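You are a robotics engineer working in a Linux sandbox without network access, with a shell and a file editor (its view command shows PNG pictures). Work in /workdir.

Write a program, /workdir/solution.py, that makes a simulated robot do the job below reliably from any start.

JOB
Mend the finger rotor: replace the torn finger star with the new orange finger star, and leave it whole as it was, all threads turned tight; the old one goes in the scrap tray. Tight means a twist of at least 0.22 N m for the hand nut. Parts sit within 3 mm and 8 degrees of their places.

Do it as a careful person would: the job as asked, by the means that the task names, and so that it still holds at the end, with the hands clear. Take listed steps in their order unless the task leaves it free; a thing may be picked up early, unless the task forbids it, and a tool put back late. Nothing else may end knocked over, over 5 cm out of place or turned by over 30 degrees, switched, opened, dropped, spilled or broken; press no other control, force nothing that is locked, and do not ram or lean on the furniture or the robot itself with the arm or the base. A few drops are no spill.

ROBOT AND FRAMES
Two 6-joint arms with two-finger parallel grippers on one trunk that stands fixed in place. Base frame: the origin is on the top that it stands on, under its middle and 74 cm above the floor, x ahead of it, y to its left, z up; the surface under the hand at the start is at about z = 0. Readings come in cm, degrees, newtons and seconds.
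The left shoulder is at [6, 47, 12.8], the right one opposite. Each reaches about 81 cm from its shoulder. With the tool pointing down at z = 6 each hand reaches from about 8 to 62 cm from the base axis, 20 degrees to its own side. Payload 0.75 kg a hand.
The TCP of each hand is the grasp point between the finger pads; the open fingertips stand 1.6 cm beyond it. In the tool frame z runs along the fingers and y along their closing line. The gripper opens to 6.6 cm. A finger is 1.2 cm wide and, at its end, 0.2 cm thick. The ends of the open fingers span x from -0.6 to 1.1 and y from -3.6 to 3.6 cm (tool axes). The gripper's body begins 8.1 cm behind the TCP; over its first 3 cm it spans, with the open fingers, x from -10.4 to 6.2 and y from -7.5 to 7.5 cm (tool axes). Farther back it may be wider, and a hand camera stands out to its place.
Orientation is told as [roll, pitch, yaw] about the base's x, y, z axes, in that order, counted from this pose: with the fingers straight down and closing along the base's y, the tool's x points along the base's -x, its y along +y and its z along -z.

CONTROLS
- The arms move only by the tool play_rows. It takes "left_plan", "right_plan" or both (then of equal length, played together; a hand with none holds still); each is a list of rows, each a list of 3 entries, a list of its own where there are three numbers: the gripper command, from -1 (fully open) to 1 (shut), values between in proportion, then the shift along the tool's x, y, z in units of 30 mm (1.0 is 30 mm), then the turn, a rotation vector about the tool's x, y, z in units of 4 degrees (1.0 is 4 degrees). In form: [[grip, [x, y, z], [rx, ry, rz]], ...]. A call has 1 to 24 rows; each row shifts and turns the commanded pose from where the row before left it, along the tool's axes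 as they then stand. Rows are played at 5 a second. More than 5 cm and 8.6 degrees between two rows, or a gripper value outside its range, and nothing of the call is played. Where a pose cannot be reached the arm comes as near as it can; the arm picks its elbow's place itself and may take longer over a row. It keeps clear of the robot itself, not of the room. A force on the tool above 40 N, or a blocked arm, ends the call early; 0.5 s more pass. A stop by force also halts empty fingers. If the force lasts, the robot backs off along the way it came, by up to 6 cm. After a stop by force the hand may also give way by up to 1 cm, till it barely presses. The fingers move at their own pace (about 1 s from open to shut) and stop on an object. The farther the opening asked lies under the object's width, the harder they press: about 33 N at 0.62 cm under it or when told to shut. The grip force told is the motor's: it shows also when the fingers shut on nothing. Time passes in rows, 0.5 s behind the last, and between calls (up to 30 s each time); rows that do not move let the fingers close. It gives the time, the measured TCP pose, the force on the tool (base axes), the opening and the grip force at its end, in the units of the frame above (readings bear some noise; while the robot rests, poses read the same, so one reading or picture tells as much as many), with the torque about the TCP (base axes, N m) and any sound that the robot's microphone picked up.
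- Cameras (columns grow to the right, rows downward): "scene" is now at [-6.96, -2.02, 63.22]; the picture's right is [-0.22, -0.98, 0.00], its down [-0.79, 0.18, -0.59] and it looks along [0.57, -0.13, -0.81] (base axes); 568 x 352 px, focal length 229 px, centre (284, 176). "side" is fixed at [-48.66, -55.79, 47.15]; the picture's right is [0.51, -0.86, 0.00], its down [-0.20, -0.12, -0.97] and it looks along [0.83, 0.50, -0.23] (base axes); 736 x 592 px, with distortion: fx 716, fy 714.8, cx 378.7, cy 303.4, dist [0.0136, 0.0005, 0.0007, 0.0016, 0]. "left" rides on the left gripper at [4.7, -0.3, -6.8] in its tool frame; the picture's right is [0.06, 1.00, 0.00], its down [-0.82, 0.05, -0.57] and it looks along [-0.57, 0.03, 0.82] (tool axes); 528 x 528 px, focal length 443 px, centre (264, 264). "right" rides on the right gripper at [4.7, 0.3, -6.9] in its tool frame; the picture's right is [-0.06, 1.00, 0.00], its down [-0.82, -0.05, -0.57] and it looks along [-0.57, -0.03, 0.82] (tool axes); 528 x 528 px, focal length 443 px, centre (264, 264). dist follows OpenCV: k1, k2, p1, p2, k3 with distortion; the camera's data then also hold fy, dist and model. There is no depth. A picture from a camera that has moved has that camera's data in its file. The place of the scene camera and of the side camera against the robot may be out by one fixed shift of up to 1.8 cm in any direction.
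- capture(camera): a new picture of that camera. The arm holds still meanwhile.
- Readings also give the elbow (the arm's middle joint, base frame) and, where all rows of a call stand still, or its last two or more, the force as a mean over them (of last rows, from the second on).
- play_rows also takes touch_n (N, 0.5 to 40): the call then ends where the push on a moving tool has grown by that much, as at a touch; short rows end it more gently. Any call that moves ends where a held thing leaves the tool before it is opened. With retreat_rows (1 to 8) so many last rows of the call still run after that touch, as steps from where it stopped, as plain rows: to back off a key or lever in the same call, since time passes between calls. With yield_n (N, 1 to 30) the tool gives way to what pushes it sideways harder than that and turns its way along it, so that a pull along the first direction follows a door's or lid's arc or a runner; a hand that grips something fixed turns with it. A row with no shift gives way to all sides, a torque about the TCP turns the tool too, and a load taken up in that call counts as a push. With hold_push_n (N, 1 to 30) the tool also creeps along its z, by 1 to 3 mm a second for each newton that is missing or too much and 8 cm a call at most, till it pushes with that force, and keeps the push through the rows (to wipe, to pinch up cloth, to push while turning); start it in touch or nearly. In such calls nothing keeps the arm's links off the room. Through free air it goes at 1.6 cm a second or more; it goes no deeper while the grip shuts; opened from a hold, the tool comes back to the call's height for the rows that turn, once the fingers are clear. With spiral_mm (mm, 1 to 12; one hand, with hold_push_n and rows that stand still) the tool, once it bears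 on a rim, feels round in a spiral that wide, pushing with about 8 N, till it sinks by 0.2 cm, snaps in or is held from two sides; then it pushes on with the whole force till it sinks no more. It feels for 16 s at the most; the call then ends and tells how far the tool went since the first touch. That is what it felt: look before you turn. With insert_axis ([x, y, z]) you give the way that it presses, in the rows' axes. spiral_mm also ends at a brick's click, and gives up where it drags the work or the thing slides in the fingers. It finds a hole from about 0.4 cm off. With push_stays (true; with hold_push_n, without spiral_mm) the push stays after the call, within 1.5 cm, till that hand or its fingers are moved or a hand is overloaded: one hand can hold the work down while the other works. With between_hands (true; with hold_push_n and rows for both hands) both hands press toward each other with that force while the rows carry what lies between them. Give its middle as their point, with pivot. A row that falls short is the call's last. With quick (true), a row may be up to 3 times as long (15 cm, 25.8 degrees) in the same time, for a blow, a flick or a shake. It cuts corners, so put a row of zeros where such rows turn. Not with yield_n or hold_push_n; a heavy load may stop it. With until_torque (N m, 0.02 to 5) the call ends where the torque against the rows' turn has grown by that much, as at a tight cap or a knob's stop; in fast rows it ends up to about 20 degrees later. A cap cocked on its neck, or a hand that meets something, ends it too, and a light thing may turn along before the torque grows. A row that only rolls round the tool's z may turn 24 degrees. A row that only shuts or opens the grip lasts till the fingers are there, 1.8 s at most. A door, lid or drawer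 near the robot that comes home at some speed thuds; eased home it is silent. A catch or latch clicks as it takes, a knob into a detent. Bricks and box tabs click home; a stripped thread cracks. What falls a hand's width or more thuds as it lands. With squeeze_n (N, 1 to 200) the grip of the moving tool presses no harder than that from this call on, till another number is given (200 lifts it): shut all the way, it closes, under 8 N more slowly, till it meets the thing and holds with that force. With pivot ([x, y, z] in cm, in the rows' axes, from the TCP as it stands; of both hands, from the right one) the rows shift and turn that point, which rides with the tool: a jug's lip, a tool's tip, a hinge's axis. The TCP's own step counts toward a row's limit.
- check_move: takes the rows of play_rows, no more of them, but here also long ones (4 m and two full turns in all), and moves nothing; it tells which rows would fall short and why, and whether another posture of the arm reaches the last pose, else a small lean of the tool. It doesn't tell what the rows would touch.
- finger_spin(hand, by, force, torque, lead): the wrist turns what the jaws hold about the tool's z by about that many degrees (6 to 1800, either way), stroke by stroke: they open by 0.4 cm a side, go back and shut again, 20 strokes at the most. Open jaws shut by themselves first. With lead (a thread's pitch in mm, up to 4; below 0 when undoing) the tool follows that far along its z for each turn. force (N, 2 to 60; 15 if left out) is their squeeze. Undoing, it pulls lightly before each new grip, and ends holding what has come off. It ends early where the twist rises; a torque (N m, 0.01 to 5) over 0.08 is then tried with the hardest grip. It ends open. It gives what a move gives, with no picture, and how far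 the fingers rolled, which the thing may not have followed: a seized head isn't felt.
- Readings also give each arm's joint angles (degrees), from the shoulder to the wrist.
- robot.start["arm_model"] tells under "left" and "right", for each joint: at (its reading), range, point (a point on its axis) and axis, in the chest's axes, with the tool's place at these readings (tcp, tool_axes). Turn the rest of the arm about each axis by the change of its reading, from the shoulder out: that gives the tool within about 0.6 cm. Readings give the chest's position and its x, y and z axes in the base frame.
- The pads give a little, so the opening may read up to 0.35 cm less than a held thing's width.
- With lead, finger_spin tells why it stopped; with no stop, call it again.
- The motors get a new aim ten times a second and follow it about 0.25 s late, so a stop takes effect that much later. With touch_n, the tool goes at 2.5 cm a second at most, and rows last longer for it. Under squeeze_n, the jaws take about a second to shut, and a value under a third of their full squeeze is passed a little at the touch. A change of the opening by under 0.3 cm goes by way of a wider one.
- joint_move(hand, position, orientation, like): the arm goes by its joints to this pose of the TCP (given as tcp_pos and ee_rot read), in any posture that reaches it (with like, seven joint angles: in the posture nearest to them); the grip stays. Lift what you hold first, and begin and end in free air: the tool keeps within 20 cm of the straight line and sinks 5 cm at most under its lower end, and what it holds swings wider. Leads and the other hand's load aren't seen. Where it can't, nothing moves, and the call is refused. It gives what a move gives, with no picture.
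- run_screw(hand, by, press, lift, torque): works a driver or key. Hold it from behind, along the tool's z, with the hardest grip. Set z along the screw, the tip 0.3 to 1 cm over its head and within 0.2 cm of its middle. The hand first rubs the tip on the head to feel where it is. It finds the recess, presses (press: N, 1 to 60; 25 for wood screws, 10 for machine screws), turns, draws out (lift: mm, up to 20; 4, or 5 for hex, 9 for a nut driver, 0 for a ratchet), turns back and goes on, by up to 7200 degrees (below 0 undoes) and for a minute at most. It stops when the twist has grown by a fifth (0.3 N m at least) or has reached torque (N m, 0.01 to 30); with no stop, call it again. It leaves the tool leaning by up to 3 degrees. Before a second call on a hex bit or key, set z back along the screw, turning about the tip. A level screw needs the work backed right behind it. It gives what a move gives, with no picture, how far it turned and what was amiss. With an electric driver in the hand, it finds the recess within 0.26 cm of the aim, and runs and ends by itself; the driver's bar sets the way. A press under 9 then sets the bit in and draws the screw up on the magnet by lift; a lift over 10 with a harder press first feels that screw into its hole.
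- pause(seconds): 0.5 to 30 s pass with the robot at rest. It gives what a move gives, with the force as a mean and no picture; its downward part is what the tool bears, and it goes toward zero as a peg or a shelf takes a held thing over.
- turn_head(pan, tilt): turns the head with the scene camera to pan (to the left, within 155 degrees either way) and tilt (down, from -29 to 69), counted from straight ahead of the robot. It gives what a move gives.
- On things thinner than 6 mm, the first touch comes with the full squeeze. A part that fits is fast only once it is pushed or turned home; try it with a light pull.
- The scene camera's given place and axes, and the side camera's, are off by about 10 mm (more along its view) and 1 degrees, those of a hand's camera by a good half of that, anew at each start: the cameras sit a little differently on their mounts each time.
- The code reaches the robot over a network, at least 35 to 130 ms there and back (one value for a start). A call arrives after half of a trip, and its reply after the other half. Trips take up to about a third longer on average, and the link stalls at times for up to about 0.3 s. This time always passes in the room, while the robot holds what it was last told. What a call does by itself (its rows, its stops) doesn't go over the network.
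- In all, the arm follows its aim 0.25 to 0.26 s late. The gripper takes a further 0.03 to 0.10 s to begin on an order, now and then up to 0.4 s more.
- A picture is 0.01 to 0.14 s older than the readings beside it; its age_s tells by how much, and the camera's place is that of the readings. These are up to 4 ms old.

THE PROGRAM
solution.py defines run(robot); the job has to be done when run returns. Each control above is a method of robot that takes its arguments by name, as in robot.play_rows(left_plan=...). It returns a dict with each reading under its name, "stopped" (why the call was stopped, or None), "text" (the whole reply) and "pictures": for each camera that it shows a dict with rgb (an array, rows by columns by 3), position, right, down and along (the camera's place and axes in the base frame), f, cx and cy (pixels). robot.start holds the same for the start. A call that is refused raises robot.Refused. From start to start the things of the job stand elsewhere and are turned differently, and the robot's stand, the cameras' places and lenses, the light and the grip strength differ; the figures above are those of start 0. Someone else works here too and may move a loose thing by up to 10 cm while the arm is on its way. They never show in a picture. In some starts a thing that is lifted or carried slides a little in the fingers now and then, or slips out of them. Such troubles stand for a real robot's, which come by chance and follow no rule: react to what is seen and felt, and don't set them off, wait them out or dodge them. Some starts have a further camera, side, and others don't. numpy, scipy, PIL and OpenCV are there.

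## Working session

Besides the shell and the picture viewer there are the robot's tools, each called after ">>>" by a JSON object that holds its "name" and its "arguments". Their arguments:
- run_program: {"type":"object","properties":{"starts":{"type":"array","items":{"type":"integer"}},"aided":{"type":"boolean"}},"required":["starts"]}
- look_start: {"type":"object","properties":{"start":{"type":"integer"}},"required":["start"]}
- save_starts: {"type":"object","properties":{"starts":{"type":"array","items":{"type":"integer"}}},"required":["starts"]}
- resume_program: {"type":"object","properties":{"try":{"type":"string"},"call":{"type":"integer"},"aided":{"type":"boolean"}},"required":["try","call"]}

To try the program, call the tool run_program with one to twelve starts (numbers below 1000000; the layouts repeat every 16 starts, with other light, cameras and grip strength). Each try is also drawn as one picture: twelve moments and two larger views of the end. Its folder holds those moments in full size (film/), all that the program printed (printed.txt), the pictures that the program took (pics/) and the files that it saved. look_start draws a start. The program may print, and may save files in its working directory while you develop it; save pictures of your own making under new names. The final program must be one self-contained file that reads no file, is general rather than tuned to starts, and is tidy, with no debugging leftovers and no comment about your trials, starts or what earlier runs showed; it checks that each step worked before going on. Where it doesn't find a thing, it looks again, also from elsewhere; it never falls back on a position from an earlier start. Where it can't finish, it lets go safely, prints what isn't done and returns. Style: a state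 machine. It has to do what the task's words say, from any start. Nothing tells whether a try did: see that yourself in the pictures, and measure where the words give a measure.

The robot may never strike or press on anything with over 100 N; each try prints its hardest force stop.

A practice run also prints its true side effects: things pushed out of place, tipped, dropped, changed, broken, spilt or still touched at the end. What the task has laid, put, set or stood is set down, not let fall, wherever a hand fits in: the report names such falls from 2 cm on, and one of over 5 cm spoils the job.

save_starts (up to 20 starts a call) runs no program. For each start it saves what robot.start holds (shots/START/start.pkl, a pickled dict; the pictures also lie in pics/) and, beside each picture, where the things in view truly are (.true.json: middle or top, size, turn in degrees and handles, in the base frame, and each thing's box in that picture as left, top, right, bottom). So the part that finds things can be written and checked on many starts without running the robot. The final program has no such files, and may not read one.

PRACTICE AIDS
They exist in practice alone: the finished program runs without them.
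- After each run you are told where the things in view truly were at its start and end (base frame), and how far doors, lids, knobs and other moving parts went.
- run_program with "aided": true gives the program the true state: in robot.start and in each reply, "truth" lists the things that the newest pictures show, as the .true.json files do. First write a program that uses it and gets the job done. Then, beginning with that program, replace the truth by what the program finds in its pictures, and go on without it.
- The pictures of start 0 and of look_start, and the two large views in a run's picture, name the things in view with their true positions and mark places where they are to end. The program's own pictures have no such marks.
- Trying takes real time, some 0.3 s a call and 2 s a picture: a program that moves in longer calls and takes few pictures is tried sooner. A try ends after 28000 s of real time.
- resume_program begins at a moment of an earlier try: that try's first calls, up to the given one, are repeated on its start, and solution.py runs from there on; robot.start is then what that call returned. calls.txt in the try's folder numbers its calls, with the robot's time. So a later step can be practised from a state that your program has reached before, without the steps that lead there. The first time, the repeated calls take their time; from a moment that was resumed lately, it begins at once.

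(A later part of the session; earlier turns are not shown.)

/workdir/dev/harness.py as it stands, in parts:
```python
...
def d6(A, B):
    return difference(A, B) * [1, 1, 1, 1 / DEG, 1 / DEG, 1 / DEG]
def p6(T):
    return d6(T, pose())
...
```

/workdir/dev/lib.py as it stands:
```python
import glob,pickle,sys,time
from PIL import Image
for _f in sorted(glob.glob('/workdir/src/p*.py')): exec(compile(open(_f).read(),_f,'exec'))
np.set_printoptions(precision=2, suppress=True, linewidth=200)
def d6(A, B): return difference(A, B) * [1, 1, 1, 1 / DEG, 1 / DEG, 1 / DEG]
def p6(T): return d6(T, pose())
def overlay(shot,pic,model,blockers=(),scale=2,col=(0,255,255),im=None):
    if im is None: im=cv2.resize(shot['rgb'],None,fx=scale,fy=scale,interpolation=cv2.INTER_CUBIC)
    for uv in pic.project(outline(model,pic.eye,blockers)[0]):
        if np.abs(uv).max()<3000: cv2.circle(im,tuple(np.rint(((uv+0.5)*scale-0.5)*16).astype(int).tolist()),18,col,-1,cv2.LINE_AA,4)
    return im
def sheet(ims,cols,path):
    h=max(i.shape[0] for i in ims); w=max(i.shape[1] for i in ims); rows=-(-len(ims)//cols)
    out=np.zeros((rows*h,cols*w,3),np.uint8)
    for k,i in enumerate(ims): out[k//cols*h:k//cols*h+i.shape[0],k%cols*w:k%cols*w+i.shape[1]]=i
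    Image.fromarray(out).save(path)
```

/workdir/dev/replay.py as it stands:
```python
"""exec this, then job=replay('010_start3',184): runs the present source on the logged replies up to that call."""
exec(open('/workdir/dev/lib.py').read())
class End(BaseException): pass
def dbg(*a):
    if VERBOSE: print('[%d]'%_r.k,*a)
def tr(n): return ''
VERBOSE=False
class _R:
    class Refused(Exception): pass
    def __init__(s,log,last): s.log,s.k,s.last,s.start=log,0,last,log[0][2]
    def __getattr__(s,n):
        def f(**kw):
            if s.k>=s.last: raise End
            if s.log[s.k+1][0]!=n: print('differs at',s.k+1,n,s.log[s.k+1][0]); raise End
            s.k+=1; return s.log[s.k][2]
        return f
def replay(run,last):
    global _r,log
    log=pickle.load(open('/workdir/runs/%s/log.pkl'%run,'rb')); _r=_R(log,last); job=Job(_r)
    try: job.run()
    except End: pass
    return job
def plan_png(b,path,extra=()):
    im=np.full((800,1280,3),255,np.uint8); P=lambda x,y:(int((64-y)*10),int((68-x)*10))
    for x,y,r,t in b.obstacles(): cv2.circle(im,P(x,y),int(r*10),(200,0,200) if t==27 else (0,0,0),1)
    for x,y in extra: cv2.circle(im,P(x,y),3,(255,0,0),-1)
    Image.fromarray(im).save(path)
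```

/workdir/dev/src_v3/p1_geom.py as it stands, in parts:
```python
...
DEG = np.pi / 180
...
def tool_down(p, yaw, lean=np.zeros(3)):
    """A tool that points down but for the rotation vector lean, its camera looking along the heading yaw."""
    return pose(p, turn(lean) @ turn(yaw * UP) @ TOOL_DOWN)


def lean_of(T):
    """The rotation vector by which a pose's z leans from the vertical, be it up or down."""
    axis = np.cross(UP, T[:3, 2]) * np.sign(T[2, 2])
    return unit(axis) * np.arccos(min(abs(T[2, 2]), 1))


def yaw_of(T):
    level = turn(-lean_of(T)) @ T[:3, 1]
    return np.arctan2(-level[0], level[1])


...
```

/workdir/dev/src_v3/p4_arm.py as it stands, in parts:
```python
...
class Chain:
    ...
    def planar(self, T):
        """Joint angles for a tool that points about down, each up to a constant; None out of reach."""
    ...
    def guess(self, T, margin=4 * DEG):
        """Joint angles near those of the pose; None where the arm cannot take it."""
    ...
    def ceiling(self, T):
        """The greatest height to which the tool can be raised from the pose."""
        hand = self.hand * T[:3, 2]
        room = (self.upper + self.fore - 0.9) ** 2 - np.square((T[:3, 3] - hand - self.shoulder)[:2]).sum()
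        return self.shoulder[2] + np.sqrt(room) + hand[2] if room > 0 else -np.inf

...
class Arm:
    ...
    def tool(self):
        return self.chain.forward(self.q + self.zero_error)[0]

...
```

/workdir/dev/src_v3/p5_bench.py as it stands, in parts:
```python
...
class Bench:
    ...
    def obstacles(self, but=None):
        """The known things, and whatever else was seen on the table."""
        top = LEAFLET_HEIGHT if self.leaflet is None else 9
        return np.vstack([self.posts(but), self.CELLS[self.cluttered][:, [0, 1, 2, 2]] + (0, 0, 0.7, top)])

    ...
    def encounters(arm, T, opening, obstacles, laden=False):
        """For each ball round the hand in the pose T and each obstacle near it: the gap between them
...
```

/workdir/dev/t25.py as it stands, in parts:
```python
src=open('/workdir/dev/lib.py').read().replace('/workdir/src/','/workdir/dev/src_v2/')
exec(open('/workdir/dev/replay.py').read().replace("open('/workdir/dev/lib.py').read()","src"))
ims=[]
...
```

>>> {"name": "run_program", "arguments": {"starts": [12,13,14,15,17,18,19,21], "aided": true}}

```text
start 12: the program ran to its end; ended at 691 s after 434 calls; force stops 0; side effects: none; picture: runs/014_start12/film.png
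truly, at the start (base frame, cm): orange finger star middle [23.5, 5.0, 4.2], turned -90.0 degrees; spacer middle [23.5, 5.0, 6.2], turned -90.0 degrees; green finger star middle [23.5, 5.0, 8.2], turned -90.0 degrees; spacer middle [23.5, 5.0, 10.2], turned -90.0 degrees; orange finger star middle [35.6, -7.5, 1.2], turned -180.0 degrees; spacer middle [23.5, 5.0, 14.2], turned -90.0 degrees; green finger star middle [23.5, 5.0, 16.2], turned -90.0 degrees; pressure ring middle [23.5, 5.0, 17.9], turned -90.0 degrees; hand nut middle [23.5, 5.0, 19.5], turned -90.0 degrees; torn finger star middle [23.5, 5.0, 12.2], turned -90.0 degrees; rotor scrap top [29.0, -35.0, 0.4], turned -90.0 degrees; leaflet middle [55.1, -22.3, 13.3], turned -91.0 degrees; scrap tray middle [29.0, -35.0, 1.8], turned -90.0 degrees
truly, at the end (base frame, cm): orange finger star middle [23.5, 5.0, 4.2], turned -90.0 degrees; spacer middle [23.5, 5.0, 6.2], turned -90.0 degrees; green finger star middle [23.5, 5.0, 8.2], turned -90.0 degrees; spacer middle [23.5, 5.0, 10.2], turned -90.0 degrees; orange finger star middle [23.5, 5.0, 12.2], turned 150.0 degrees; spacer middle [23.5, 5.0, 14.2], turned 127.0 degrees; green finger star middle [23.5, 5.0, 16.2], turned -90.0 degrees; pressure ring middle [23.5, 5.1, 17.9], turned -157.0 degrees; hand nut middle [23.5, 5.0, 19.5], turned -72.0 degrees; torn finger star middle [28.5, -35.4, 1.6], turned -165.0 degrees; rotor scrap top [29.0, -35.0, 0.4], turned -90.0 degrees; scrap tray middle [29.0, -35.0, 1.8], turned -90.0 degrees; filter screen middle [44.5, -55.0, 2.9], turned -98.0 degrees; leaflet middle [55.1, -22.3, 13.3], turned -91.0 degrees; grease box middle [65.0, 49.0, 3.5], turned -84.0 degrees
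mount: the spacer has shifted in the jaws
The rotor is mended, its nut is tight and the torn star lies in the scrap tray.

start 13: the program ran to its end; ended at 13 s after 9 calls; force stops 0; side effects: none; picture: runs/014_start13/film.png
truly, at the start (base frame, cm): orange finger star middle [23.5, 5.0, 4.2], turned -90.0 degrees; spacer middle [23.5, 5.0, 6.2], turned -90.0 degrees; green finger star middle [23.5, 5.0, 8.2], turned -90.0 degrees; spacer middle [23.5, 5.0, 10.2], turned -90.0 degrees; orange finger star middle [31.7, -14.7, 1.2], turned 14.0 degrees; spacer middle [23.5, 5.0, 14.2], turned -90.0 degrees; green finger star middle [23.5, 5.0, 16.2], turned -90.0 degrees; pressure ring middle [23.5, 5.0, 17.9], turned -90.0 degrees; hand nut middle [23.5, 5.0, 19.5], turned -90.0 degrees; torn finger star middle [23.5, 5.0, 12.2], turned -90.0 degrees; rotor scrap top [29.0, -35.0, 0.4], turned -90.0 degrees; scrap tray middle [29.0, -35.0, 1.8], turned -90.0 degrees
truly, at the end (base frame, cm): orange finger star middle [23.5, 5.0, 4.2], turned -90.0 degrees; spacer middle [23.5, 5.0, 6.2], turned -90.0 degrees; green finger star middle [23.5, 5.0, 8.2], turned -90.0 degrees; spacer middle [23.5, 5.0, 10.2], turned -90.0 degrees; orange finger star middle [31.7, -14.7, 1.2], turned 14.0 degrees; spacer middle [23.5, 5.0, 14.2], turned -90.0 degrees; green finger star middle [23.5, 5.0, 16.2], turned -90.0 degrees; pressure ring middle [23.5, 5.0, 17.9], turned -90.0 degrees; hand nut middle [23.5, 5.0, 19.5], turned -90.0 degrees; torn finger star middle [23.5, 5.0, 12.2], turned -90.0 degrees; rotor scrap top [29.0, -35.0, 0.4], turned -90.0 degrees
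calibrate: the right hand has no free way to [ 30. -47.  28.]
survey: the right hand has no free way to [ 30. -47.  28.]
survey: the right hand has no free way to [ 30. -47.  28.]
survey: the right hand has no free way to [ 30. -47.  28.]
survey: the right hand has no free way to [ 30. -47.  28.]
survey: the right hand has no free way to [ 30. -47.  28.]
survey: the right hand has no free way to [ 30. -47.  28.]
survey: the right hand has no free way to [ 30. -47.  28.]
survey: the right hand has no free way to [ 30. -47.  28.]
survey: the right hand has no free way to [ 30. -47.  28.]
survey: the right hand has no free way to [ 30. -47.  28.]
survey: the right hand has no free way to [ 30. -47.  28.]
survey: the right hand has no free way to [ 30. -47.  28.]
survey: the right hand has no free way to [ 30. -47.  28.]
stand_aside: the right hand has no free way to [ 30. -47.  28.]
Not done: the new star is not on the rotor; the torn star is not in the scrap tray; the hand nut has not been turned tight

start 14: the program ran to its end; ended at 706 s after 458 calls; force stops 0; side effects: none; picture: runs/014_start14/film.png
truly, at the start (base frame, cm): orange finger star middle [23.5, 5.0, 4.2], turned -90.0 degrees; spacer middle [23.5, 5.0, 6.2], turned -90.0 degrees; green finger star middle [23.5, 5.0, 8.2], turned -90.0 degrees; spacer middle [23.5, 5.0, 10.2], turned -90.0 degrees; orange finger star middle [16.6, -13.3, 1.2], turned -79.0 degrees; spacer middle [23.5, 5.0, 14.2], turned -90.0 degrees; green finger star middle [23.5, 5.0, 16.2], turned -90.0 degrees; pressure ring middle [23.5, 5.0, 17.9], turned -90.0 degrees; hand nut middle [23.5, 5.0, 19.5], turned -90.0 degrees; torn finger star middle [23.5, 5.0, 12.2], turned -90.0 degrees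; rotor scrap top [29.0, -35.0, 0.4], turned -90.0 degrees; scrap tray middle [29.0, -35.0, 1.8], turned -90.0 degrees; leaflet middle [56.1, -29.3, 13.3], turned -82.0 degrees
truly, at the end (base frame, cm): orange finger star middle [23.5, 5.0, 4.2], turned -90.0 degrees; spacer middle [23.5, 5.0, 6.2], turned -90.0 degrees; green finger star middle [23.5, 5.0, 8.2], turned -90.0 degrees; spacer middle [23.5, 5.0, 10.2], turned -90.0 degrees; orange finger star middle [23.5, 5.0, 12.2], turned -31.0 degrees; spacer middle [23.5, 5.0, 14.2], turned -119.0 degrees; green finger star middle [23.5, 5.0, 16.2], turned -88.0 degrees; pressure ring middle [23.4, 5.0, 17.9], turned -82.0 degrees; hand nut middle [23.5, 5.0, 19.5], turned -27.0 degrees; torn finger star middle [28.5, -35.5, 1.6], turned 0.0 degrees; rotor scrap top [29.0, -35.0, 0.4], turned -90.0 degrees; scrap tray middle [29.0, -35.0, 1.8], turned -90.0 degrees; filter screen middle [44.5, -55.0, 2.9], turned -98.0 degrees; leaflet middle [56.1, -29.3, 13.3], turned -82.0 degrees; grease box middle [65.0, 49.0, 3.5], turned -84.0 degrees
pick_up: the left arm was stopped in row 5 (left hand): the held thing left the tool; the commanded pose is now the measured one
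The rotor is mended, its nut is tight and the torn star lies in the scrap tray.

start 15: the program ran to its end; ended at 602 s after 387 calls; force stops 0; side effects: none; picture: runs/014_start15/film.png
truly, at the start (base frame, cm): orange finger star middle [23.5, 5.0, 4.2], turned -90.0 degrees; spacer middle [23.5, 5.0, 6.2], turned -90.0 degrees; green finger star middle [23.5, 5.0, 8.2], turned -90.0 degrees; spacer middle [23.5, 5.0, 10.2], turned -90.0 degrees; orange finger star middle [35.9, -2.5, 1.2], turned 131.0 degrees; spacer middle [23.5, 5.0, 14.2], turned -90.0 degrees; green finger star middle [23.5, 5.0, 16.2], turned -90.0 degrees; pressure ring middle [23.5, 5.0, 17.9], turned -90.0 degrees; hand nut middle [23.5, 5.0, 19.5], turned -90.0 degrees; torn finger star middle [23.5, 5.0, 12.2], turned -90.0 degrees; rotor scrap top [29.0, -35.0, 0.4], turned -90.0 degrees; scrap tray middle [29.0, -35.0, 1.8], turned -90.0 degrees; leaflet middle [59.1, -14.4, 13.3], turned -93.0 degrees
truly, at the end (base frame, cm): orange finger star middle [23.5, 5.0, 4.2], turned -90.0 degrees; spacer middle [23.5, 5.0, 6.2], turned -90.0 degrees; green finger star middle [23.5, 5.0, 8.2], turned -90.0 degrees; spacer middle [23.5, 5.0, 10.2], turned -90.0 degrees; orange finger star middle [23.5, 5.0, 12.2], turned -150.0 degrees; spacer middle [23.5, 5.1, 14.2], turned -90.0 degrees; green finger star middle [23.5, 5.0, 16.2], turned -90.0 degrees; pressure ring middle [23.5, 5.0, 17.9], turned -110.0 degrees; hand nut middle [23.5, 5.0, 19.5], turned -12.0 degrees; torn finger star middle [28.6, -35.3, 1.6], turned -151.0 degrees; rotor scrap top [29.0, -35.0, 0.4], turned -90.0 degrees; scrap tray middle [29.0, -35.0, 1.8], turned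 -90.0 degrees; filter screen middle [44.5, -55.0, 2.9], turned -98.0 degrees; grease box middle [65.0, 49.0, 3.5], turned -84.0 degrees
The rotor is mended, its nut is tight and the torn star lies in the scrap tray.

start 17: the program ran to its end; ended at 658 s after 428 calls; force stops 1, the hardest at 40 N; side effects: none; picture: runs/014_start17/film.png
truly, at the start (base frame, cm): orange finger star middle [23.5, 5.0, 4.2], turned -90.0 degrees; spacer middle [23.5, 5.0, 6.2], turned -90.0 degrees; green finger star middle [23.5, 5.0, 8.2], turned -90.0 degrees; spacer middle [23.5, 5.0, 10.2], turned -90.0 degrees; orange finger star middle [22.6, -9.3, 1.2], turned 58.0 degrees; spacer middle [23.5, 5.0, 14.2], turned -90.0 degrees; green finger star middle [23.5, 5.0, 16.2], turned -90.0 degrees; pressure ring middle [23.5, 5.0, 17.9], turned -90.0 degrees; hand nut middle [23.5, 5.0, 19.5], turned -90.0 degrees; torn finger star middle [23.5, 5.0, 12.2], turned -90.0 degrees; rotor scrap top [29.0, -35.0, 0.4], turned -90.0 degrees; scrap tray middle [29.0, -35.0, 1.8], turned -90.0 degrees; leaflet middle [55.2, -23.3, 13.3], turned -78.0 degrees
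truly, at the end (base frame, cm): orange finger star middle [23.5, 5.0, 4.2], turned -90.0 degrees; spacer middle [23.5, 5.0, 6.2], turned -90.0 degrees; green finger star middle [23.5, 5.0, 8.2], turned -90.0 degrees; spacer middle [23.5, 5.0, 10.2], turned -90.0 degrees; orange finger star middle [23.5, 5.0, 12.2], turned 30.0 degrees; spacer middle [23.5, 5.0, 14.2], turned -113.0 degrees; green finger star middle [23.6, 5.0, 16.2], turned -90.0 degrees; pressure ring middle [23.6, 5.0, 17.9], turned -158.0 degrees; hand nut middle [23.5, 5.0, 19.5], turned -13.0 degrees; torn finger star middle [29.3, -35.2, 1.6], turned -165.0 degrees; rotor scrap top [29.0, -35.0, 0.4], turned -90.0 degrees; filter screen middle [44.5, -55.0, 2.9], turned -98.0 degrees; scrap tray middle [29.0, -35.0, 1.8], turned -90.0 degrees; leaflet middle [55.2, -23.3, 13.3], turned -78.0 degrees; grease box middle [65.0, 49.0, 3.5], turned -84.0 degrees
take_off: the green star is not in the jaws
take_off: the left arm was stopped in row 10 (left hand): the force on the tool passed its limit at 40 N (the readings are from after the stop); the commanded pose is now the measured one
The rotor is mended, its nut is tight and the torn star lies in the scrap tray.

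start 18: the program ran to its end; ended at 641 s after 420 calls; force stops 0; side effects: none; picture: runs/014_start18/film.png
truly, at the start (base frame, cm): orange finger star middle [23.5, 5.0, 4.2], turned -90.0 degrees; spacer middle [23.5, 5.0, 6.2], turned -90.0 degrees; green finger star middle [23.5, 5.0, 8.2], turned -90.0 degrees; spacer middle [23.5, 5.0, 10.2], turned -90.0 degrees; orange finger star middle [23.0, -13.6, 1.2], turned 165.0 degrees; spacer middle [23.5, 5.0, 14.2], turned -90.0 degrees; green finger star middle [23.5, 5.0, 16.2], turned -90.0 degrees; pressure ring middle [23.5, 5.0, 17.9], turned -90.0 degrees; hand nut middle [23.5, 5.0, 19.5], turned -90.0 degrees; torn finger star middle [23.5, 5.0, 12.2], turned -90.0 degrees; rotor scrap top [29.0, -35.0, 0.4], turned -90.0 degrees; leaflet middle [52.8, -22.4, 13.3], turned -89.0 degrees; scrap tray middle [29.0, -35.0, 1.8], turned -90.0 degrees
truly, at the end (base frame, cm): orange finger star middle [23.5, 5.0, 4.2], turned -90.0 degrees; spacer middle [23.5, 5.0, 6.2], turned -90.0 degrees; green finger star middle [23.5, 5.0, 8.2], turned -90.0 degrees; spacer middle [23.5, 5.0, 10.2], turned -90.0 degrees; orange finger star middle [23.5, 5.0, 12.2], turned 150.0 degrees; spacer middle [23.5, 5.0, 14.2], turned -105.0 degrees; green finger star middle [23.5, 5.0, 16.2], turned -31.0 degrees; pressure ring middle [23.5, 4.9, 17.9], turned -144.0 degrees; hand nut middle [23.5, 5.0, 19.5], turned -13.0 degrees; torn finger star middle [29.8, -35.1, 1.6], turned 60.0 degrees; rotor scrap top [29.0, -35.0, 0.4], turned -90.0 degrees; filter screen middle [44.5, -55.0, 2.9], turned -98.0 degrees; scrap tray middle [29.0, -35.0, 1.8], turned -90.0 degrees; leaflet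 middle [52.8, -22.4, 13.3], turned -89.0 degrees; grease box middle [65.0, 49.0, 3.5], turned -84.0 degrees
The rotor is mended, its nut is tight and the torn star lies in the scrap tray.

start 19: the program ran to its end; ended at 625 s after 401 calls; force stops 0; side effects: none; picture: runs/014_start19/film.png
truly, at the start (base frame, cm): orange finger star middle [23.5, 0.0, 4.2], turned -90.0 degrees; spacer middle [23.5, 0.0, 6.2], turned -90.0 degrees; green finger star middle [23.5, 0.0, 8.2], turned -90.0 degrees; spacer middle [23.5, 0.0, 10.2], turned -90.0 degrees; orange finger star middle [35.0, -6.8, 1.2], turned 69.0 degrees; spacer middle [23.5, 0.0, 14.2], turned -90.0 degrees; green finger star middle [23.5, 0.0, 16.2], turned -90.0 degrees; pressure ring middle [23.5, 0.0, 17.9], turned -90.0 degrees; hand nut middle [23.5, 0.0, 19.5], turned -90.0 degrees; torn finger star middle [23.5, 0.0, 12.2], turned -90.0 degrees; rotor scrap top [29.0, -40.0, 0.4], turned -90.0 degrees; scrap tray middle [29.0, -40.0, 1.8], turned -90.0 degrees; leaflet middle [63.1, -33.2, 13.3], turned -89.0 degrees
truly, at the end (base frame, cm): orange finger star middle [23.5, 0.0, 4.2], turned -90.0 degrees; spacer middle [23.5, 0.0, 6.2], turned -90.0 degrees; green finger star middle [23.5, 0.0, 8.2], turned -90.0 degrees; spacer middle [23.5, 0.0, 10.2], turned -90.0 degrees; orange finger star middle [23.5, 0.0, 12.2], turned 90.0 degrees; spacer middle [23.5, 0.1, 14.2], turned -113.0 degrees; green finger star middle [23.5, 0.0, 16.2], turned -90.0 degrees; pressure ring middle [23.5, 0.1, 17.9], turned -128.0 degrees; hand nut middle [23.5, 0.0, 19.5], turned -13.0 degrees; torn finger star middle [28.8, -40.3, 1.6], turned -165.0 degrees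; rotor scrap top [29.0, -40.0, 0.4], turned -90.0 degrees; scrap tray middle [29.0, -40.0, 1.8], turned -90.0 degrees; filter screen middle [44.5, -60.0, 2.9], turned -98.0 degrees; leaflet middle [63.1, -33.2, 13.3], turned -89.0 degrees; grease box middle [65.0, 44.0, 3.5], turned -84.0 degrees
The rotor is mended, its nut is tight and the torn star lies in the scrap tray.

start 21: the program ran to its end; ended at 663 s after 417 calls; force stops 0; side effects: none; picture: runs/014_start21/film.png
truly, at the start (base frame, cm): orange finger star middle [23.5, 5.0, 4.2], turned -90.0 degrees; spacer middle [23.5, 5.0, 6.2], turned -90.0 degrees; green finger star middle [23.5, 5.0, 8.2], turned -90.0 degrees; spacer middle [23.5, 5.0, 10.2], turned -90.0 degrees; orange finger star middle [20.9, -10.4, 1.2], turned 76.0 degrees; spacer middle [23.5, 5.0, 14.2], turned -90.0 degrees; green finger star middle [23.5, 5.0, 16.2], turned -90.0 degrees; pressure ring middle [23.5, 5.0, 17.9], turned -90.0 degrees; hand nut middle [23.5, 5.0, 19.5], turned -90.0 degrees; torn finger star middle [23.5, 5.0, 12.2], turned -90.0 degrees; rotor scrap top [29.0, -35.0, 0.4], turned -90.0 degrees; leaflet middle [56.8, -22.7, 13.3], turned -75.0 degrees; scrap tray middle [29.0, -35.0, 1.8], turned -90.0 degrees
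truly, at the end (base frame, cm): orange finger star middle [23.5, 5.0, 4.2], turned -90.0 degrees; spacer middle [23.5, 5.0, 6.2], turned -90.0 degrees; green finger star middle [23.5, 5.0, 8.2], turned -90.0 degrees; spacer middle [23.5, 5.0, 10.2], turned -90.0 degrees; orange finger star middle [23.5, 5.0, 12.2], turned 30.0 degrees; spacer middle [23.4, 4.9, 14.2], turned -79.0 degrees; green finger star middle [23.5, 5.0, 16.2], turned -30.0 degrees; pressure ring middle [23.5, 4.9, 17.9], turned -157.0 degrees; hand nut middle [23.5, 5.0, 19.5], turned -12.0 degrees; torn finger star middle [29.0, -35.5, 1.6], turned 120.0 degrees; rotor scrap top [29.0, -35.0, 0.4], turned -90.0 degrees; scrap tray middle [29.0, -35.0, 1.8], turned -90.0 degrees; filter screen middle [44.5, -55.0, 2.9], turned -98.0 degrees; leaflet middle [56.8, -22.7, 13.3], turned -75.0 degrees; grease box middle [65.0, 49.0, 3.5], turned -84.0 degrees
The rotor is mended, its nut is tight and the torn star lies in the scrap tray.
```

```bash
cd /workdir; head -20 runs/014_start13/notes.txt | cut -c1-230; echo; grep -n -B22 -A22 'green star is not in' runs/014_start17/notes.txt | cut -c1-250
```

```text
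[0] STATE survey None None
[2] STATE calibrate None None
[3] jaws q 0.87
[4]    .  r 12  t 5.3 [17.92, -10.18, 25.05] [0.1, -0.1, 72.1] F [3.8, 9.9, 5.5] T [-0.2, 0.14, 0.0] w 6.6 0.1  
[5] view 16 25 0 q 0.87 763 [ 2.9  -0.57 -0.39 -2.   -3.66  0.12]
[6]    .  r 6  t 8.0 [21.42, -16.91, 10.59] [-3.8, 1.7, 84.6] F [-0.7, 1.8, 3.7] T [-0.22, 0.06, 0.0] w 6.6 0.0  
[7] view 22 11 10 q 0.96 220 [ 0.04  0.09 -0.06 -0.09 -0.02  0.17]
[8]    .  r 14  t 12.9 [13.54, 0.58, 24.09] [-2.6, -3.2, 25.5] F [-1.3, -15.9, -7.1] T [0.21, -0.04, -0.01] w 6.6 0.0  
[9] view 11 24.5 -45 q 0.87 699 [ 0.23 -0.02  0.03 -0.2  -0.07  0.11]
[9] TROUBLE the right hand has no free way to [ 30. -47.  28.]
[9] STATE recover None right
[9] STATE survey None right
[9] TROUBLE the right hand has no free way to [ 30. -47.  28.]
[9] STATE recover None right
[9] STATE survey None right
[9] TROUBLE the right hand has no free way to [ 30. -47.  28.]
[9] STATE recover None right
[9] STATE survey None right
[9] TROUBLE the right hand has no free way to [ 30. -47.  28.]
[9] STATE recover None right

115-[103] STATE park pressure ring left
116-[104]    .  l 10  t 181.7 [37.49, 16.42, 9.54] [-1.3, -3.0, -41.8] F [0.5, -1.1, 2.4] T [0.13, 0.19, 0.0] w 4.33 30.2  
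117-[105]    .  l 3  t 182.9 [37.42, 16.65, 6.17] [-1.6, -2.9, -41.8] F [0.8, -0.5, 3.4] T [0.17, 0.14, 0.01] w 4.35 29.2  
118-[106] in hand pressure ring ['0.74'] 60 [ 0.02 -0.02 -0.03 -0.04 -0.31 -0.02] sits [-0.06 -0.    2.07] 0.8 [([37.7, 17.1, 4.5], -113.0, 0)]
119-[107]    .  l 5  t 184.5 [37.42, 16.5, 2.67] [-1.8, -2.6, -41.2] F [2.8, -1.5, 3.4] T [0.15, 0.2, -0.01] w 4.35 29.7  
120-[107] lowered [-0.07 -0.01  0.5  -0.02  0.28  0.33]
121-[108]    .  l 3  t 185.7 [37.31, 16.58, 2.14] [-1.9, -1.9, -41.2] F [-4.6, 2.7, 6.7] T [0.05, -0.03, 0.01] w 4.35 29.5  
122-[109]    .  l 3  t 186.9 [37.33, 16.58, 2.16] [-1.9, -1.9, -41.2] F [-2.1, 1.7, -1.5] T [-0.04, -0.09, 0.01] w 4.33 29.6  
123-[109] touched [-0.18  0.09 -0.    0.37  0.88  0.33]
124-[110]    .  l 1  t 188.0 [37.34, 16.57, 2.18] [-1.9, -2.0, -41.2] F [-1.1, 1.1, -0.8] T [-0.07, -0.1, 0.02] w 6.59 0.1  
125-[111]    .  l 4  t 189.4 [37.21, 16.72, 7.5] [-2.0, -1.8, -41.4] F [-1.0, -0.5, -5.1] T [-0.17, -0.12, 0.01] w 6.59 0.1  
126-[112] on table pressure ring ['0.96/89', '0.96/88'] [ 36.8   17.13   0.02   0.18   0.54 -14.54] [([37.5, 17.1, 0.5], -113.0, 0)]
127-[112] STATE choose pressure ring left
128-[112] STATE take_off green star left
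129-[113]    .  l 1  t 191.0 [37.29, 16.67, 7.73] [-2.0, -1.9, -41.2] F [-0.3, 0.8, -5.4] T [-0.14, -0.21, -0.03] w 5.61 0.0  
130-[114]    .  l 3  t 192.2 [37.28, 16.69, 10.84] [-2.1, -1.7, -41.1] F [-1.2, -0.8, -4.3] T [-0.17, -0.21, 0.0] w 5.61 0.1  
131-[115]    .  l 11  t 195.0 [22.98, 4.38, 24.71] [-1.3, -2.1, -57.1] F [-4.1, 12.5, -6.6] T [-0.23, -0.04, -0.01] w 5.61 0.1  
132-[116] on shaft green star q 0.93 188 [ 0.   -0.   14.97  0.04  0.06  0.02]
133-[116] rotor q 0.90 404 [ 0.   -0.01 -0.03  0.02 -0.01  0.02]
134-[117]    .  l 7  t 197.2 [23.05, 4.31, 18.08] [-1.8, -2.2, -57.0] F [0.0, -2.2, 4.5] T [0.23, 0.03, 0.03] w 5.61 0.1  
135-[118]    .  l 1  t 198.4 [23.02, 4.29, 18.01] [-1.9, -2.1, -57.1] F [0.4, -3.0, 7.6] T [0.31, -0.05, 0.03] w 3.49 30.2  
136-[119]    .  l 9  t 200.8 [23.06, 4.41, 24.27] [-1.6, -1.9, -57.3] F [-4.8, 12.6, -7.1] T [-0.25, -0.09, -0.02] w 2.31 0.1  
137:[119] TROUBLE the green star is not in the jaws
138-[119] STATE recover green star left
139-[120]    .  l 1  t 202.3 [23.04, 4.33, 24.26] [-1.8, -2.0, -57.0] F [0.0, 2.8, 0.5] T [0.25, 0.11, -0.04] w 5.65 0.1  
140-[121]    .  l 2  t 203.3 [23.02, 4.33, 24.64] [-1.8, -1.8, -57.0] F [-5.4, 11.5, -6.7] T [-0.19, -0.13, 0.01] w 5.65 0.1  
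141-[121] STATE choose green star left
142-[121] STATE search green star left
143-[122]    .  l 1  t 204.1 [23.02, 4.33, 24.65] [-1.8, -1.7, -57.0] F [-5.1, 12.4, -7.7] T [-0.17, -0.13, 0.02] w 5.65 0.0  
144-[123]    .  l 2  t 205.1 [22.99, 4.38, 24.46] [-1.4, -2.1, -57.7] F [4.4, -7.6, 0.7] T [-0.11, -0.05, 0.02] w 5.65 0.0  
145-[124] on shaft green star q 0.92 184 [ 0.06  0.01 14.98  0.1  -0.07  0.51]
146-[124] rotor q 0.53 228 [ 0.02  0.01 -0.02  0.04 -0.05 -0.  ]
147-[124] STATE choose green star left
148-[124] STATE take_off green star left
149-[125]    .  l 1  t 206.1 [22.98, 4.39, 24.49] [-1.4, -2.1, -57.7] F [2.8, -7.9, 0.2] T [-0.14, -0.07, 0.01] w 5.65 0.0  
150-[126]    .  l 2  t 207.1 [22.89, 4.45, 24.43] [-1.8, -1.6, -57.3] F [-3.7, 10.1, -5.2] T [-0.1, 0.0, 0.01] w 5.65 0.0  
151-[127] on shaft green star q 0.90 179 [ 0.06  0.01 14.98  0.08 -0.12  0.55]
152-[127] rotor q 0.80 362 [ 0.05  0.02 -0.    0.04  0.11  0.19]
153-[128]    .  l 7  t 209.3 [23.04, 4.34, 17.67] [-1.6, -1.8, -56.3] F [1.6, -3.3, 4.7] T [0.2, 0.12, 0.0] w 5.65 0.0  
154-[129]    .  l 2  t 210.3 [23.01, 4.4, 18.01] [-1.5, -1.5, -56.3] F [-3.7, 10.8, -4.2] T [-0.24, -0.08, 0.0] w 5.65 0.0  
155-[130]    .  l 1  t 211.4 [22.98, 4.36, 18.02] [-1.6, -1.6, -56.3] F [-2.9, 6.9, 0.1] T [0.04, 0.05, -0.02] w 3.51 30.1  
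156-[131]    .  l 9  t 213.8 [23.05, 4.26, 24.37] [-1.3, -1.6, -56.8] F [-4.7, 12.7, -7.4] T [-0.27, 0.0, 0.02] w 3.51 29.6  
157-[132] in hand green star ['0.83'] 104 [ 0.04 -0.06 -0.01 -0.07  0.11 -0.35] sits [-0.05 -0.01  2.96] 0.4 [([23.6, 4.9, 22.5], -90.0, 0)]
158-[132] STATE deliver green star left
159-[132] STATE park green star left
```

```bash
cd /workdir; grep -B16 -A5 'wound up' runs/014_start14/notes.txt | cut -c1-200;  grep -h 'wound up\|nut at\|tray under' runs/014_start*/notes.txt | cut -c1-120
```

```text
[436]    .  l 1  t 679.5 [23.36, 5.11, 21.11] [-2.4, -1.4, -123.5] F [2.7, 0.7, 0.9] T [0.04, 0.38, -0.38] w 4.06 29.6  
[437]    .  l 3  t 680.7 [23.36, 5.11, 21.11] [-2.4, -1.4, -123.5] F [0.1, 1.1, 0.0] T [-0.12, 0.18, -0.39] w 4.06 30.5  
[438]    .  l 1  t 681.5 [23.36, 5.11, 21.11] [-2.4, -1.4, -123.5] F [2.5, -5.9, 9.0] T [0.34, 0.12, -0.01] w 4.06 29.6  
[439]    .  l 3  t 682.7 [23.36, 5.11, 21.11] [-2.4, -1.4, -123.6] F [2.7, -6.4, 7.3] T [0.41, 0.28, -0.03] w 4.06 29.7  
[440]    .  l 1  t 683.5 [23.36, 5.12, 21.11] [-2.3, -1.4, -123.8] F [0.5, -4.3, 6.2] T [0.12, -0.14, 0.32] w 4.06 29.1  
[441]    .  l 3  t 684.7 [23.37, 5.12, 21.11] [-2.3, -1.4, -123.9] F [1.3, -4.2, 5.9] T [0.32, 0.06, 0.31] w 4.03 29.3  
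[442]    .  l 1  t 685.5 [23.37, 5.12, 21.11] [-2.3, -1.5, -125.2] F [-0.6, 1.4, 0.6] T [-0.23, -0.15, 0.29] w 4.03 29.5  
[443]    .  l 3  t 686.7 [23.37, 5.12, 21.11] [-2.3, -1.5, -125.4] F [-0.4, 0.2, 0.1] T [0.03, -0.06, 0.26] w 4.03 28.9  
[444]    .  l 1  t 687.5 [23.38, 5.13, 21.11] [-2.3, -1.6, -126.6] F [0.5, -3.0, 2.5] T [0.11, -0.07, 0.3] w 4.0 28.9  
[445]    .  l 3  t 688.7 [23.38, 5.13, 21.11] [-2.2, -1.6, -126.8] F [-0.2, -2.0, 2.9] T [0.11, -0.09, 0.27] w 4.0 28.0  
[446]    .  l 1  t 689.5 [23.37, 5.12, 21.11] [-2.2, -1.7, -127.6] F [1.3, -4.3, 2.8] T [0.24, -0.12, 0.37] w 4.0 28.3  
[447]    .  l 3  t 690.7 [23.36, 5.12, 21.11] [-2.2, -1.7, -127.8] F [1.2, -2.9, 2.0] T [0.11, -0.19, 0.34] w 4.0 28.0  
[448]    .  l 1  t 691.5 [23.35, 5.1, 21.11] [-2.2, -1.7, -128.8] F [0.0, -3.3, 2.9] T [0.23, -0.16, 0.47] w 4.0 28.2  
[449]    .  l 3  t 692.7 [23.35, 5.1, 21.11] [-2.2, -1.8, -128.9] F [0.3, -3.0, 1.8] T [0.13, -0.12, 0.43] w 3.97 27.5  
[450]    .  l 1  t 693.5 [23.33, 5.09, 21.11] [-2.1, -1.9, -130.2] F [0.3, -3.9, 3.4] T [0.2, -0.13, 0.59] w 3.97 27.9  
[451]    .  l 3  t 694.7 [23.33, 5.08, 21.11] [-2.1, -1.9, -130.3] F [0.3, -3.6, 3.3] T [0.14, -0.14, 0.53] w 3.97 27.4  
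[451] wound up to 0.53 counted 18.40
[452]    .  l 1  t 695.7 [23.32, 5.11, 21.12] [-2.1, -1.9, -132.1] F [-3.0, 6.3, -3.9] T [-0.24, -0.05, 0.04] w 5.79 0.0  
[453]    .  l 4  t 697.1 [23.28, 5.23, 24.91] [-1.8, -2.0, -132.6] F [-5.8, 12.3, -6.8] T [-0.19, -0.05, 0.03] w 5.79 0.1  
[454] on shaft hand nut q 0.70 66 [-0.06  0.01 18.38  0.78 -0.18  2.51]
[454] rotor q 0.51 253 [-0.08 -0.03 -0.04 -0.   -0.12 -0.13]
[454] STATE choose hand nut left
[188] tray under the hand [ 0.81 -0.13  0.01 -0.01 -0.   -0.99]
[368] nut at [  0.     0.04  19.46  -0.21   0.17 119.66]
[369] nut at [  -0.04    0.05   19.29   -0.84   -0.17 -168.23]
[427] wound up to 0.54 counted 18.40
[257] tray under the hand [ 0.49 -0.04  0.   -0.   -0.   -0.69]
[388] nut at [  -0.02    0.03   19.48    0.82   -0.54 -179.98]
[389] nut at [   0.      0.07   19.14    2.93   -1.01 -110.39]
[451] wound up to 0.53 counted 18.40
[182] tray under the hand [ 0.16 -0.08  0.   -0.01  0.    0.38]
[325] nut at [  -0.      0.05   19.49   -0.04    0.28 -179.78]
[326] nut at [  -0.      0.08   19.19    2.21    0.05 -107.61]
[380] wound up to 0.45 counted 18.40
[269] tray under the hand [ 0.08 -0.08  0.    0.   -0.   -0.84]
[370] nut at [  -0.02    0.05   19.44   -0.8    -0.16 -179.88]
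[371] nut at [  -0.07    0.05   19.28   -0.57    0.56 -111.92]
[421] wound up to 0.61 counted 18.40
[257] tray under the hand [ 0.35 -0.12  0.   -0.   -0.   -1.12]
[355] nut at [  0.     0.02  19.49   0.29  -0.15 179.93]
[356] nut at [  -0.03    0.04   19.31   -0.09    1.19 -107.11]
[413] wound up to 0.69 counted 18.40
[191] tray under the hand [ 0.25 -0.05  0.   -0.   -0.   -0.16]
[337] nut at [  0.09   0.07  19.5    0.67  -0.12 179.87]
[338] nut at [   0.04    0.09   19.28   -0.23    1.3  -114.81]
[394] wound up to 0.64 counted 18.40
[259] tray under the hand [ 0.48 -0.12  0.01 -0.   -0.01 -1.33]
[357] nut at [ 0.09  0.05 19.51  0.44 -0.07 60.26]
[358] nut at [  0.01   0.05  19.31   1.5   -0.78 134.01]
[410] wound up to 0.61 counted 18.40
```

```bash
cd /workdir; grep -E '^\[(42[2-9]|43[0-7])\]' runs/014_start14/notes.txt | cut -c1-330; echo; grep -B14 'wound up' runs/014_start15/notes.txt | cut -c1-330; echo;  grep -B8 -A3 'TROUBLE the left arm was stopped' runs/014_start17/notes.txt | cut -c1-250
```

```text
[422]    .  l 1  t 638.9 [23.35, 5.17, 21.24] [1.7, 1.7, 70.9] F [2.2, -7.3, 0.6] T [0.09, 0.19, -0.04] w 4.1 30.9  
[423]    .  l 3  t 640.1 [23.35, 5.17, 21.23] [1.7, 1.7, 70.9] F [1.4, -3.3, 9.7] T [0.35, 0.0, 0.0] w 4.1 31.2  
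[424]    .  l 24 {'until_torque': 0.15} t 646.0 [23.35, 5.15, 21.19] [-1.8, 1.7, -23.3] F [-2.1, 8.5, 1.4] T [-0.32, -0.08, 0.1] w 4.06 30.7  
[425]    .  l 24 {'until_torque': 0.15} t 651.5 [23.35, 5.14, 21.12] [-1.7, -1.7, -118.0] F [-1.3, -1.3, 4.6] T [-0.07, -0.48, 0.11] w 4.06 30.5  
[426]    .  l 24 {'until_torque': 0.15} t 656.9 [23.34, 5.16, 21.07] [1.9, -1.5, 147.0] F [-1.1, 0.6, 5.8] T [-0.09, -0.28, 0.06] w 4.06 31.4  
[427]    .  l 4 {'until_torque': 0.15} t 658.2 [23.34, 5.16, 21.08] [2.3, -0.9, 131.1] F [-3.5, 3.9, 3.2] T [0.23, -0.49, 0.07] w 4.06 30.6  
[428]    .  l 1  t 659.3 [23.35, 5.13, 20.94] [2.3, -1.2, 131.1] F [-3.4, 6.3, -1.4] T [-0.05, -0.05, -0.02] w 5.79 0.0  
[429]    .  l 13  t 662.5 [23.39, 5.08, 20.77] [2.1, 1.5, 70.2] F [2.1, -3.3, 3.5] T [0.19, 0.09, 0.0] w 5.79 0.1  
[430]    .  l 2  t 663.5 [23.36, 5.17, 21.18] [2.3, 1.3, 70.7] F [-4.6, 9.4, -5.1] T [-0.21, -0.1, -0.02] w 5.79 0.1  
[431]    .  l 1  t 665.2 [23.39, 5.16, 21.23] [2.3, 1.2, 70.9] F [-4.3, 9.6, -0.6] T [-0.31, -0.1, 0.01] w 4.06 31.3  
[432]    .  l 3  t 666.4 [23.39, 5.16, 21.23] [2.3, 1.2, 71.1] F [-0.7, 2.2, 5.4] T [-0.01, -0.2, -0.05] w 4.06 30.9  
[433]    .  l 24 {'until_torque': 0.15} t 672.2 [23.39, 5.14, 21.19] [-1.1, 2.5, -23.0] F [1.7, -4.1, 13.3] T [0.41, 0.06, 0.03] w 4.06 30.9  
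[434]    .  l 24 {'until_torque': 0.15} t 677.6 [23.34, 5.1, 21.09] [-2.5, -1.1, -118.0] F [-3.7, 5.8, 2.4] T [-0.21, -0.56, 0.1] w 4.06 30.7  
[435]    .  l 24 {'until_torque': 0.15} t 678.7 [23.36, 5.1, 21.11] [-2.4, -1.4, -123.7] F [-0.1, 4.5, 0.0] T [-0.36, -0.08, -0.8] w 4.06 30.1 STOP stopped in row 3 (left hand): the torque grew by the amount asked; the commanded pose is now the measured one 
[436]    .  l 1  t 679.5 [23.36, 5.11, 21.11] [-2.4, -1.4, -123.5] F [2.7, 0.7, 0.9] T [0.04, 0.38, -0.38] w 4.06 29.6  
[437]    .  l 3  t 680.7 [23.36, 5.11, 21.11] [-2.4, -1.4, -123.5] F [0.1, 1.1, 0.0] T [-0.12, 0.18, -0.39] w 4.06 30.5  

[367]    .  l 1  t 568.0 [23.58, 4.85, 20.89] [0.1, 0.0, 70.2] F [0.4, 0.5, 4.4] T [0.26, 0.37, -0.04] w 4.08 22.7  
[368]    .  l 3  t 569.2 [23.58, 4.85, 20.89] [0.1, 0.0, 70.4] F [-2.3, 6.1, 1.5] T [-0.15, -0.09, -0.06] w 4.08 22.6  
[369]    .  l 24 {'until_torque': 0.15} t 575.4 [23.45, 5.09, 20.84] [0.7, 0.6, -23.8] F [-5.0, 11.2, 1.5] T [-0.11, -0.11, 0.06] w 4.05 23.0  
[370]    .  l 24 {'until_torque': 0.15} t 580.8 [23.68, 5.1, 20.75] [-0.6, 0.6, -114.4] F [-1.1, 4.5, -3.6] T [-0.32, -0.05, -0.63] w 4.02 22.0 STOP stopped in row 24 (left hand): the torque grew by the amount asked; the commanded pose is now the measured one 
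[371]    .  l 1  t 581.6 [23.68, 5.1, 20.75] [-0.6, 0.6, -114.4] F [-1.2, 4.1, -2.7] T [-0.24, 0.0, -0.25] w 4.02 21.7  
[372]    .  l 3  t 582.8 [23.68, 5.1, 20.75] [-0.5, 0.7, -114.4] F [-0.8, 4.4, -3.2] T [-0.26, -0.04, -0.23] w 4.02 22.0  
[373]    .  l 1  t 583.6 [23.68, 5.1, 20.75] [-0.5, 0.7, -114.4] F [-2.8, 4.6, -3.5] T [-0.26, -0.14, 0.09] w 4.02 21.7  
[374]    .  l 3  t 584.8 [23.68, 5.1, 20.75] [-0.5, 0.7, -114.4] F [-1.9, 3.1, -3.7] T [-0.26, -0.3, 0.1] w 4.02 22.1  
[375]    .  l 1  t 585.6 [23.69, 5.12, 20.75] [-0.5, 0.8, -115.2] F [-1.2, 3.7, -3.0] T [-0.21, -0.05, 0.28] w 4.02 21.1  
[376]    .  l 3  t 586.8 [23.69, 5.12, 20.75] [-0.5, 0.8, -115.3] F [-1.5, 4.2, -2.0] T [-0.25, -0.13, 0.28] w 4.02 21.6  
[377]    .  l 1  t 587.6 [23.68, 5.09, 20.75] [-0.5, 0.7, -116.5] F [1.2, -7.1, 8.5] T [0.3, -0.01, 0.32] w 3.99 21.1  
[378]    .  l 3  t 588.8 [23.67, 5.09, 20.75] [-0.5, 0.7, -116.6] F [2.1, -6.0, 8.1] T [0.29, -0.03, 0.3] w 3.99 21.4  
[379]    .  l 1  t 589.6 [23.67, 5.09, 20.75] [-0.5, 0.7, -117.7] F [0.4, -3.1, 1.6] T [0.03, -0.06, 0.51] w 3.99 21.4  
[380]    .  l 3  t 590.8 [23.67, 5.09, 20.75] [-0.5, 0.7, -117.9] F [0.6, -2.7, 1.4] T [0.06, -0.06, 0.45] w 3.99 21.2  
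[380] wound up to 0.45 counted 18.40

[140] STATE take_off spacer left
[141]    .  l 1  t 226.0 [33.29, 31.63, 8.65] [-0.8, -1.0, -26.3] F [0.9, 0.3, -5.4] T [-0.17, -0.17, 0.04] w 5.8 0.0  
[142]    .  l 12  t 229.0 [22.95, 4.4, 24.49] [-1.8, -1.8, -57.6] F [-4.3, 12.4, -7.3] T [-0.23, -0.02, 0.05] w 5.8 0.1  
[143] on shaft spacer q 0.98 61 [-0.01  0.   13.41  0.15  0.24  0.06]
[143] rotor q 0.87 386 [-0.01 -0.01 -0.01  0.04  0.07 -0.04]
[144]    .  l 9  t 231.6 [22.91, 4.27, 15.63] [-1.4, -2.1, -57.1] F [1.9, -2.5, 4.2] T [0.19, 0.1, 0.03] w 5.8 0.0  
[145]    .  l 1  t 233.3 [22.92, 4.28, 15.37] [-1.3, -1.7, -57.1] F [0.7, 1.4, 4.4] T [0.0, 0.13, -0.03] w 3.46 30.4  
[146]    .  l 10  t 235.8 [22.98, 4.17, 19.24] [-0.6, 3.1, -57.5] F [4.2, -10.3, 9.5] T [0.47, 0.14, 0.04] w 1.68 29.7 STOP stopped in row 10 (left hand): the force on the tool passed its limit at 40 N (the readings are from after the stop); the comm
[146] TROUBLE the left arm was stopped in row 10 (left hand): the force on the tool passed its limit at 40 N (the readings are from after the stop); the commanded pose is now the measured one
[146] STATE recover spacer left
[147]    .  l 1  t 237.0 [23.0, 4.12, 19.2] [-0.6, 2.8, -57.5] F [1.9, -5.6, 3.8] T [0.24, 0.05, -0.02] w 5.84 0.0  ['stops so far: 1, the hardest at 40 N']
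[148]    .  l 7  t 239.0 [22.95, 4.37, 25.19] [-0.7, 2.3, -57.7] F [-6.0, 13.4, -8.4] T [-0.26, -0.07, -0.04] w 5.84 0.1  ['stops so far: 1, the hardest at 40 N']
```

```bash
cd /workdir; python3 - <<'EOF'
import pickle,glob,numpy as np
for run in sorted(glob.glob('runs/01[34]_start*')):
    log=pickle.load(open(run+'/log.pkl','rb'))
    st=[k for k,(n,kw,r) in enumerate(log) if n=='play_rows' and r['stopped'] and 'torque' in r['stopped']]
    if not st: continue
    nut=[(k,t['yaw'],t['centre'][2]) for k,(n,kw,r) in enumerate(log) if n=='capture' for t in r.get('truth',[]) if t['name']=='hand nut']
    snd={l for n,kw,r in log for l in r.get('text','').split('\n') if 'sound' in l or 'heard' in l}
    k=st[-1]
    print(run[5:],[ (log[k][2]['left_ft_torque'][2],log[k][2]['left_width']) for k in st],'max',max(r['left_ft_torque'][2] for n,kw,r in log[k:] if n=='play_rows'),'nut',nut[-3:-1],snd)
EOF
grep -i -h 'went\|moving' runs/014_start14/*.txt | head -3 | cut -c1-300; ls runs/014_start14
```

```text
013_start0 [(-0.01, 3.98)] max 0.51 nut [(303, 14.0, 5.2), (307, 90.0, 22.4)] set()
013_start1 [(-0.32, 3.98)] max 0.52 nut [(311, 15.0, 5.3), (315, 90.0, 22.0)] set()
013_start10 [(-0.29, 4.0)] max 0.49 nut [(309, 14.0, 5.5), (313, 84.0, 22.1)] set()
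013_start11 [(-0.36, 4.0)] max 0.71 nut [(330, 163.0, 23.1), (334, 95.0, 22.3)] set()
013_start3 [(-0.41, 3.98)] max 0.66 nut [(333, 0.0, 5.1), (337, 90.0, 22.3)] set()
013_start4 [(-0.49, 3.97)] max 0.65 nut [(320, 14.0, 5.1), (324, 90.0, 22.3)] set()
013_start5 [(-0.37, 3.97)] max 0.76 nut [(340, 165.0, 22.5), (344, 90.0, 22.1)] set()
013_start6 [(0.03, 3.95)] max 0.65 nut [(310, 14.0, 5.2), (314, 90.0, 21.3)] set()
013_start7 [(-0.31, 4.0)] max 0.69 nut [(323, -55.0, 5.3), (327, 30.0, 22.1)] set()
013_start8 [(-0.43, 3.98)] max 0.68 nut [(303, 14.0, 5.4), (307, 91.0, 22.3)] set()
013_start9 [(-0.61, 3.97)] max 0.53 nut [(354, 13.0, 5.2), (358, 90.0, 22.0)] set()
014_start12 [(0.04, 3.97)] max 0.6 nut [(365, 30.0, 22.1), (430, -72.0, 19.5)] set()
014_start14 [(-0.8, 4.06)] max 0.59 nut [(380, 90.0, 22.3), (454, -27.0, 19.5)] set()
014_start15 [(-0.63, 4.02)] max 0.51 nut [(322, 90.0, 22.2), (383, -12.0, 19.5)] set()
014_start17 [(-0.28, 3.99)] max 0.68 nut [(365, 90.0, 22.5), (424, -13.0, 19.5)] set()
014_start18 [(-0.41, 3.98)] max 0.72 nut [(352, 90.0, 22.4), (416, -13.0, 19.5)] set()
014_start19 [(-0.37, 3.98)] max 0.64 nut [(334, 90.0, 22.0), (397, -13.0, 19.5)] set()
014_start21 [(-0.39, 4.0)] max 0.64 nut [(354, 90.0, 22.4), (413, -12.0, 19.5)] set()
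calls.txt
film
film.png
log.pkl
notes.txt
pics
printed.txt
solution.py
```

```bash
cd /workdir; cat > /tmp/t.py <<'EOF'
exec(open('/workdir/dev/replay.py').read())
job=replay('014_start13',9); arm=job.right; b=job.bench
print(p6(arm.tool),arm.q/DEG,arm.zero_error/DEG,p6(b.rotor),arm.chain.ceiling(arm.tool),arm.chain.guess(arm.tool,margin=0))
ob=b.obstacles(); gap,rise=b.encounters(arm,arm.tool,arm.opening,ob)
print(rise[gap<1.8].max(initial=-99),gap[rise>0].min())
T=tool_down(arm.tool[:3,3],yaw_of(arm.tool),lean_of(arm.tool)); print(d6(T,arm.tool),arm.chain.guess(T,margin=0),arm.chain.planar(T), arm.chain.limits/DEG)
EOF
python3 /tmp/t.py | tail -12
```

```text
survey: the right hand has no free way to [ 30. -47.  28.]
survey: the right hand has no free way to [ 30. -47.  28.]
stand_aside: the right hand has no free way to [ 30. -47.  28.]
Not done: the new star is not on the rotor; the torn star is not in the scrap tray; the hand nut has not been turned tight
[  12.15    0.73   24.31   42.75 -174.67    0.13] [ 82.67  27.82  47.8   -4.2  104.83  56.13] [-0.09 -0.19 -0.21  4.38  0.14 -1.06] [22.48  5.87  0.    0.    0.    1.17] 28.058589493483087 [ 1.44  0.48  0.83 -0.    1.83  0.96]
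30.96817474390921 0.18222578694444902
[ 0.  0.  0. -0.  0.  0.] [ 1.44  0.48  0.83 -0.    1.83  0.96] [1.44 0.68 0.64 0.   1.83 0.96] [[-175.  175.]
 [-104.   70.]
 [   2.  178.]
 [-175.  175.]
 [-105.  126.]
 [-175.  175.]]
```

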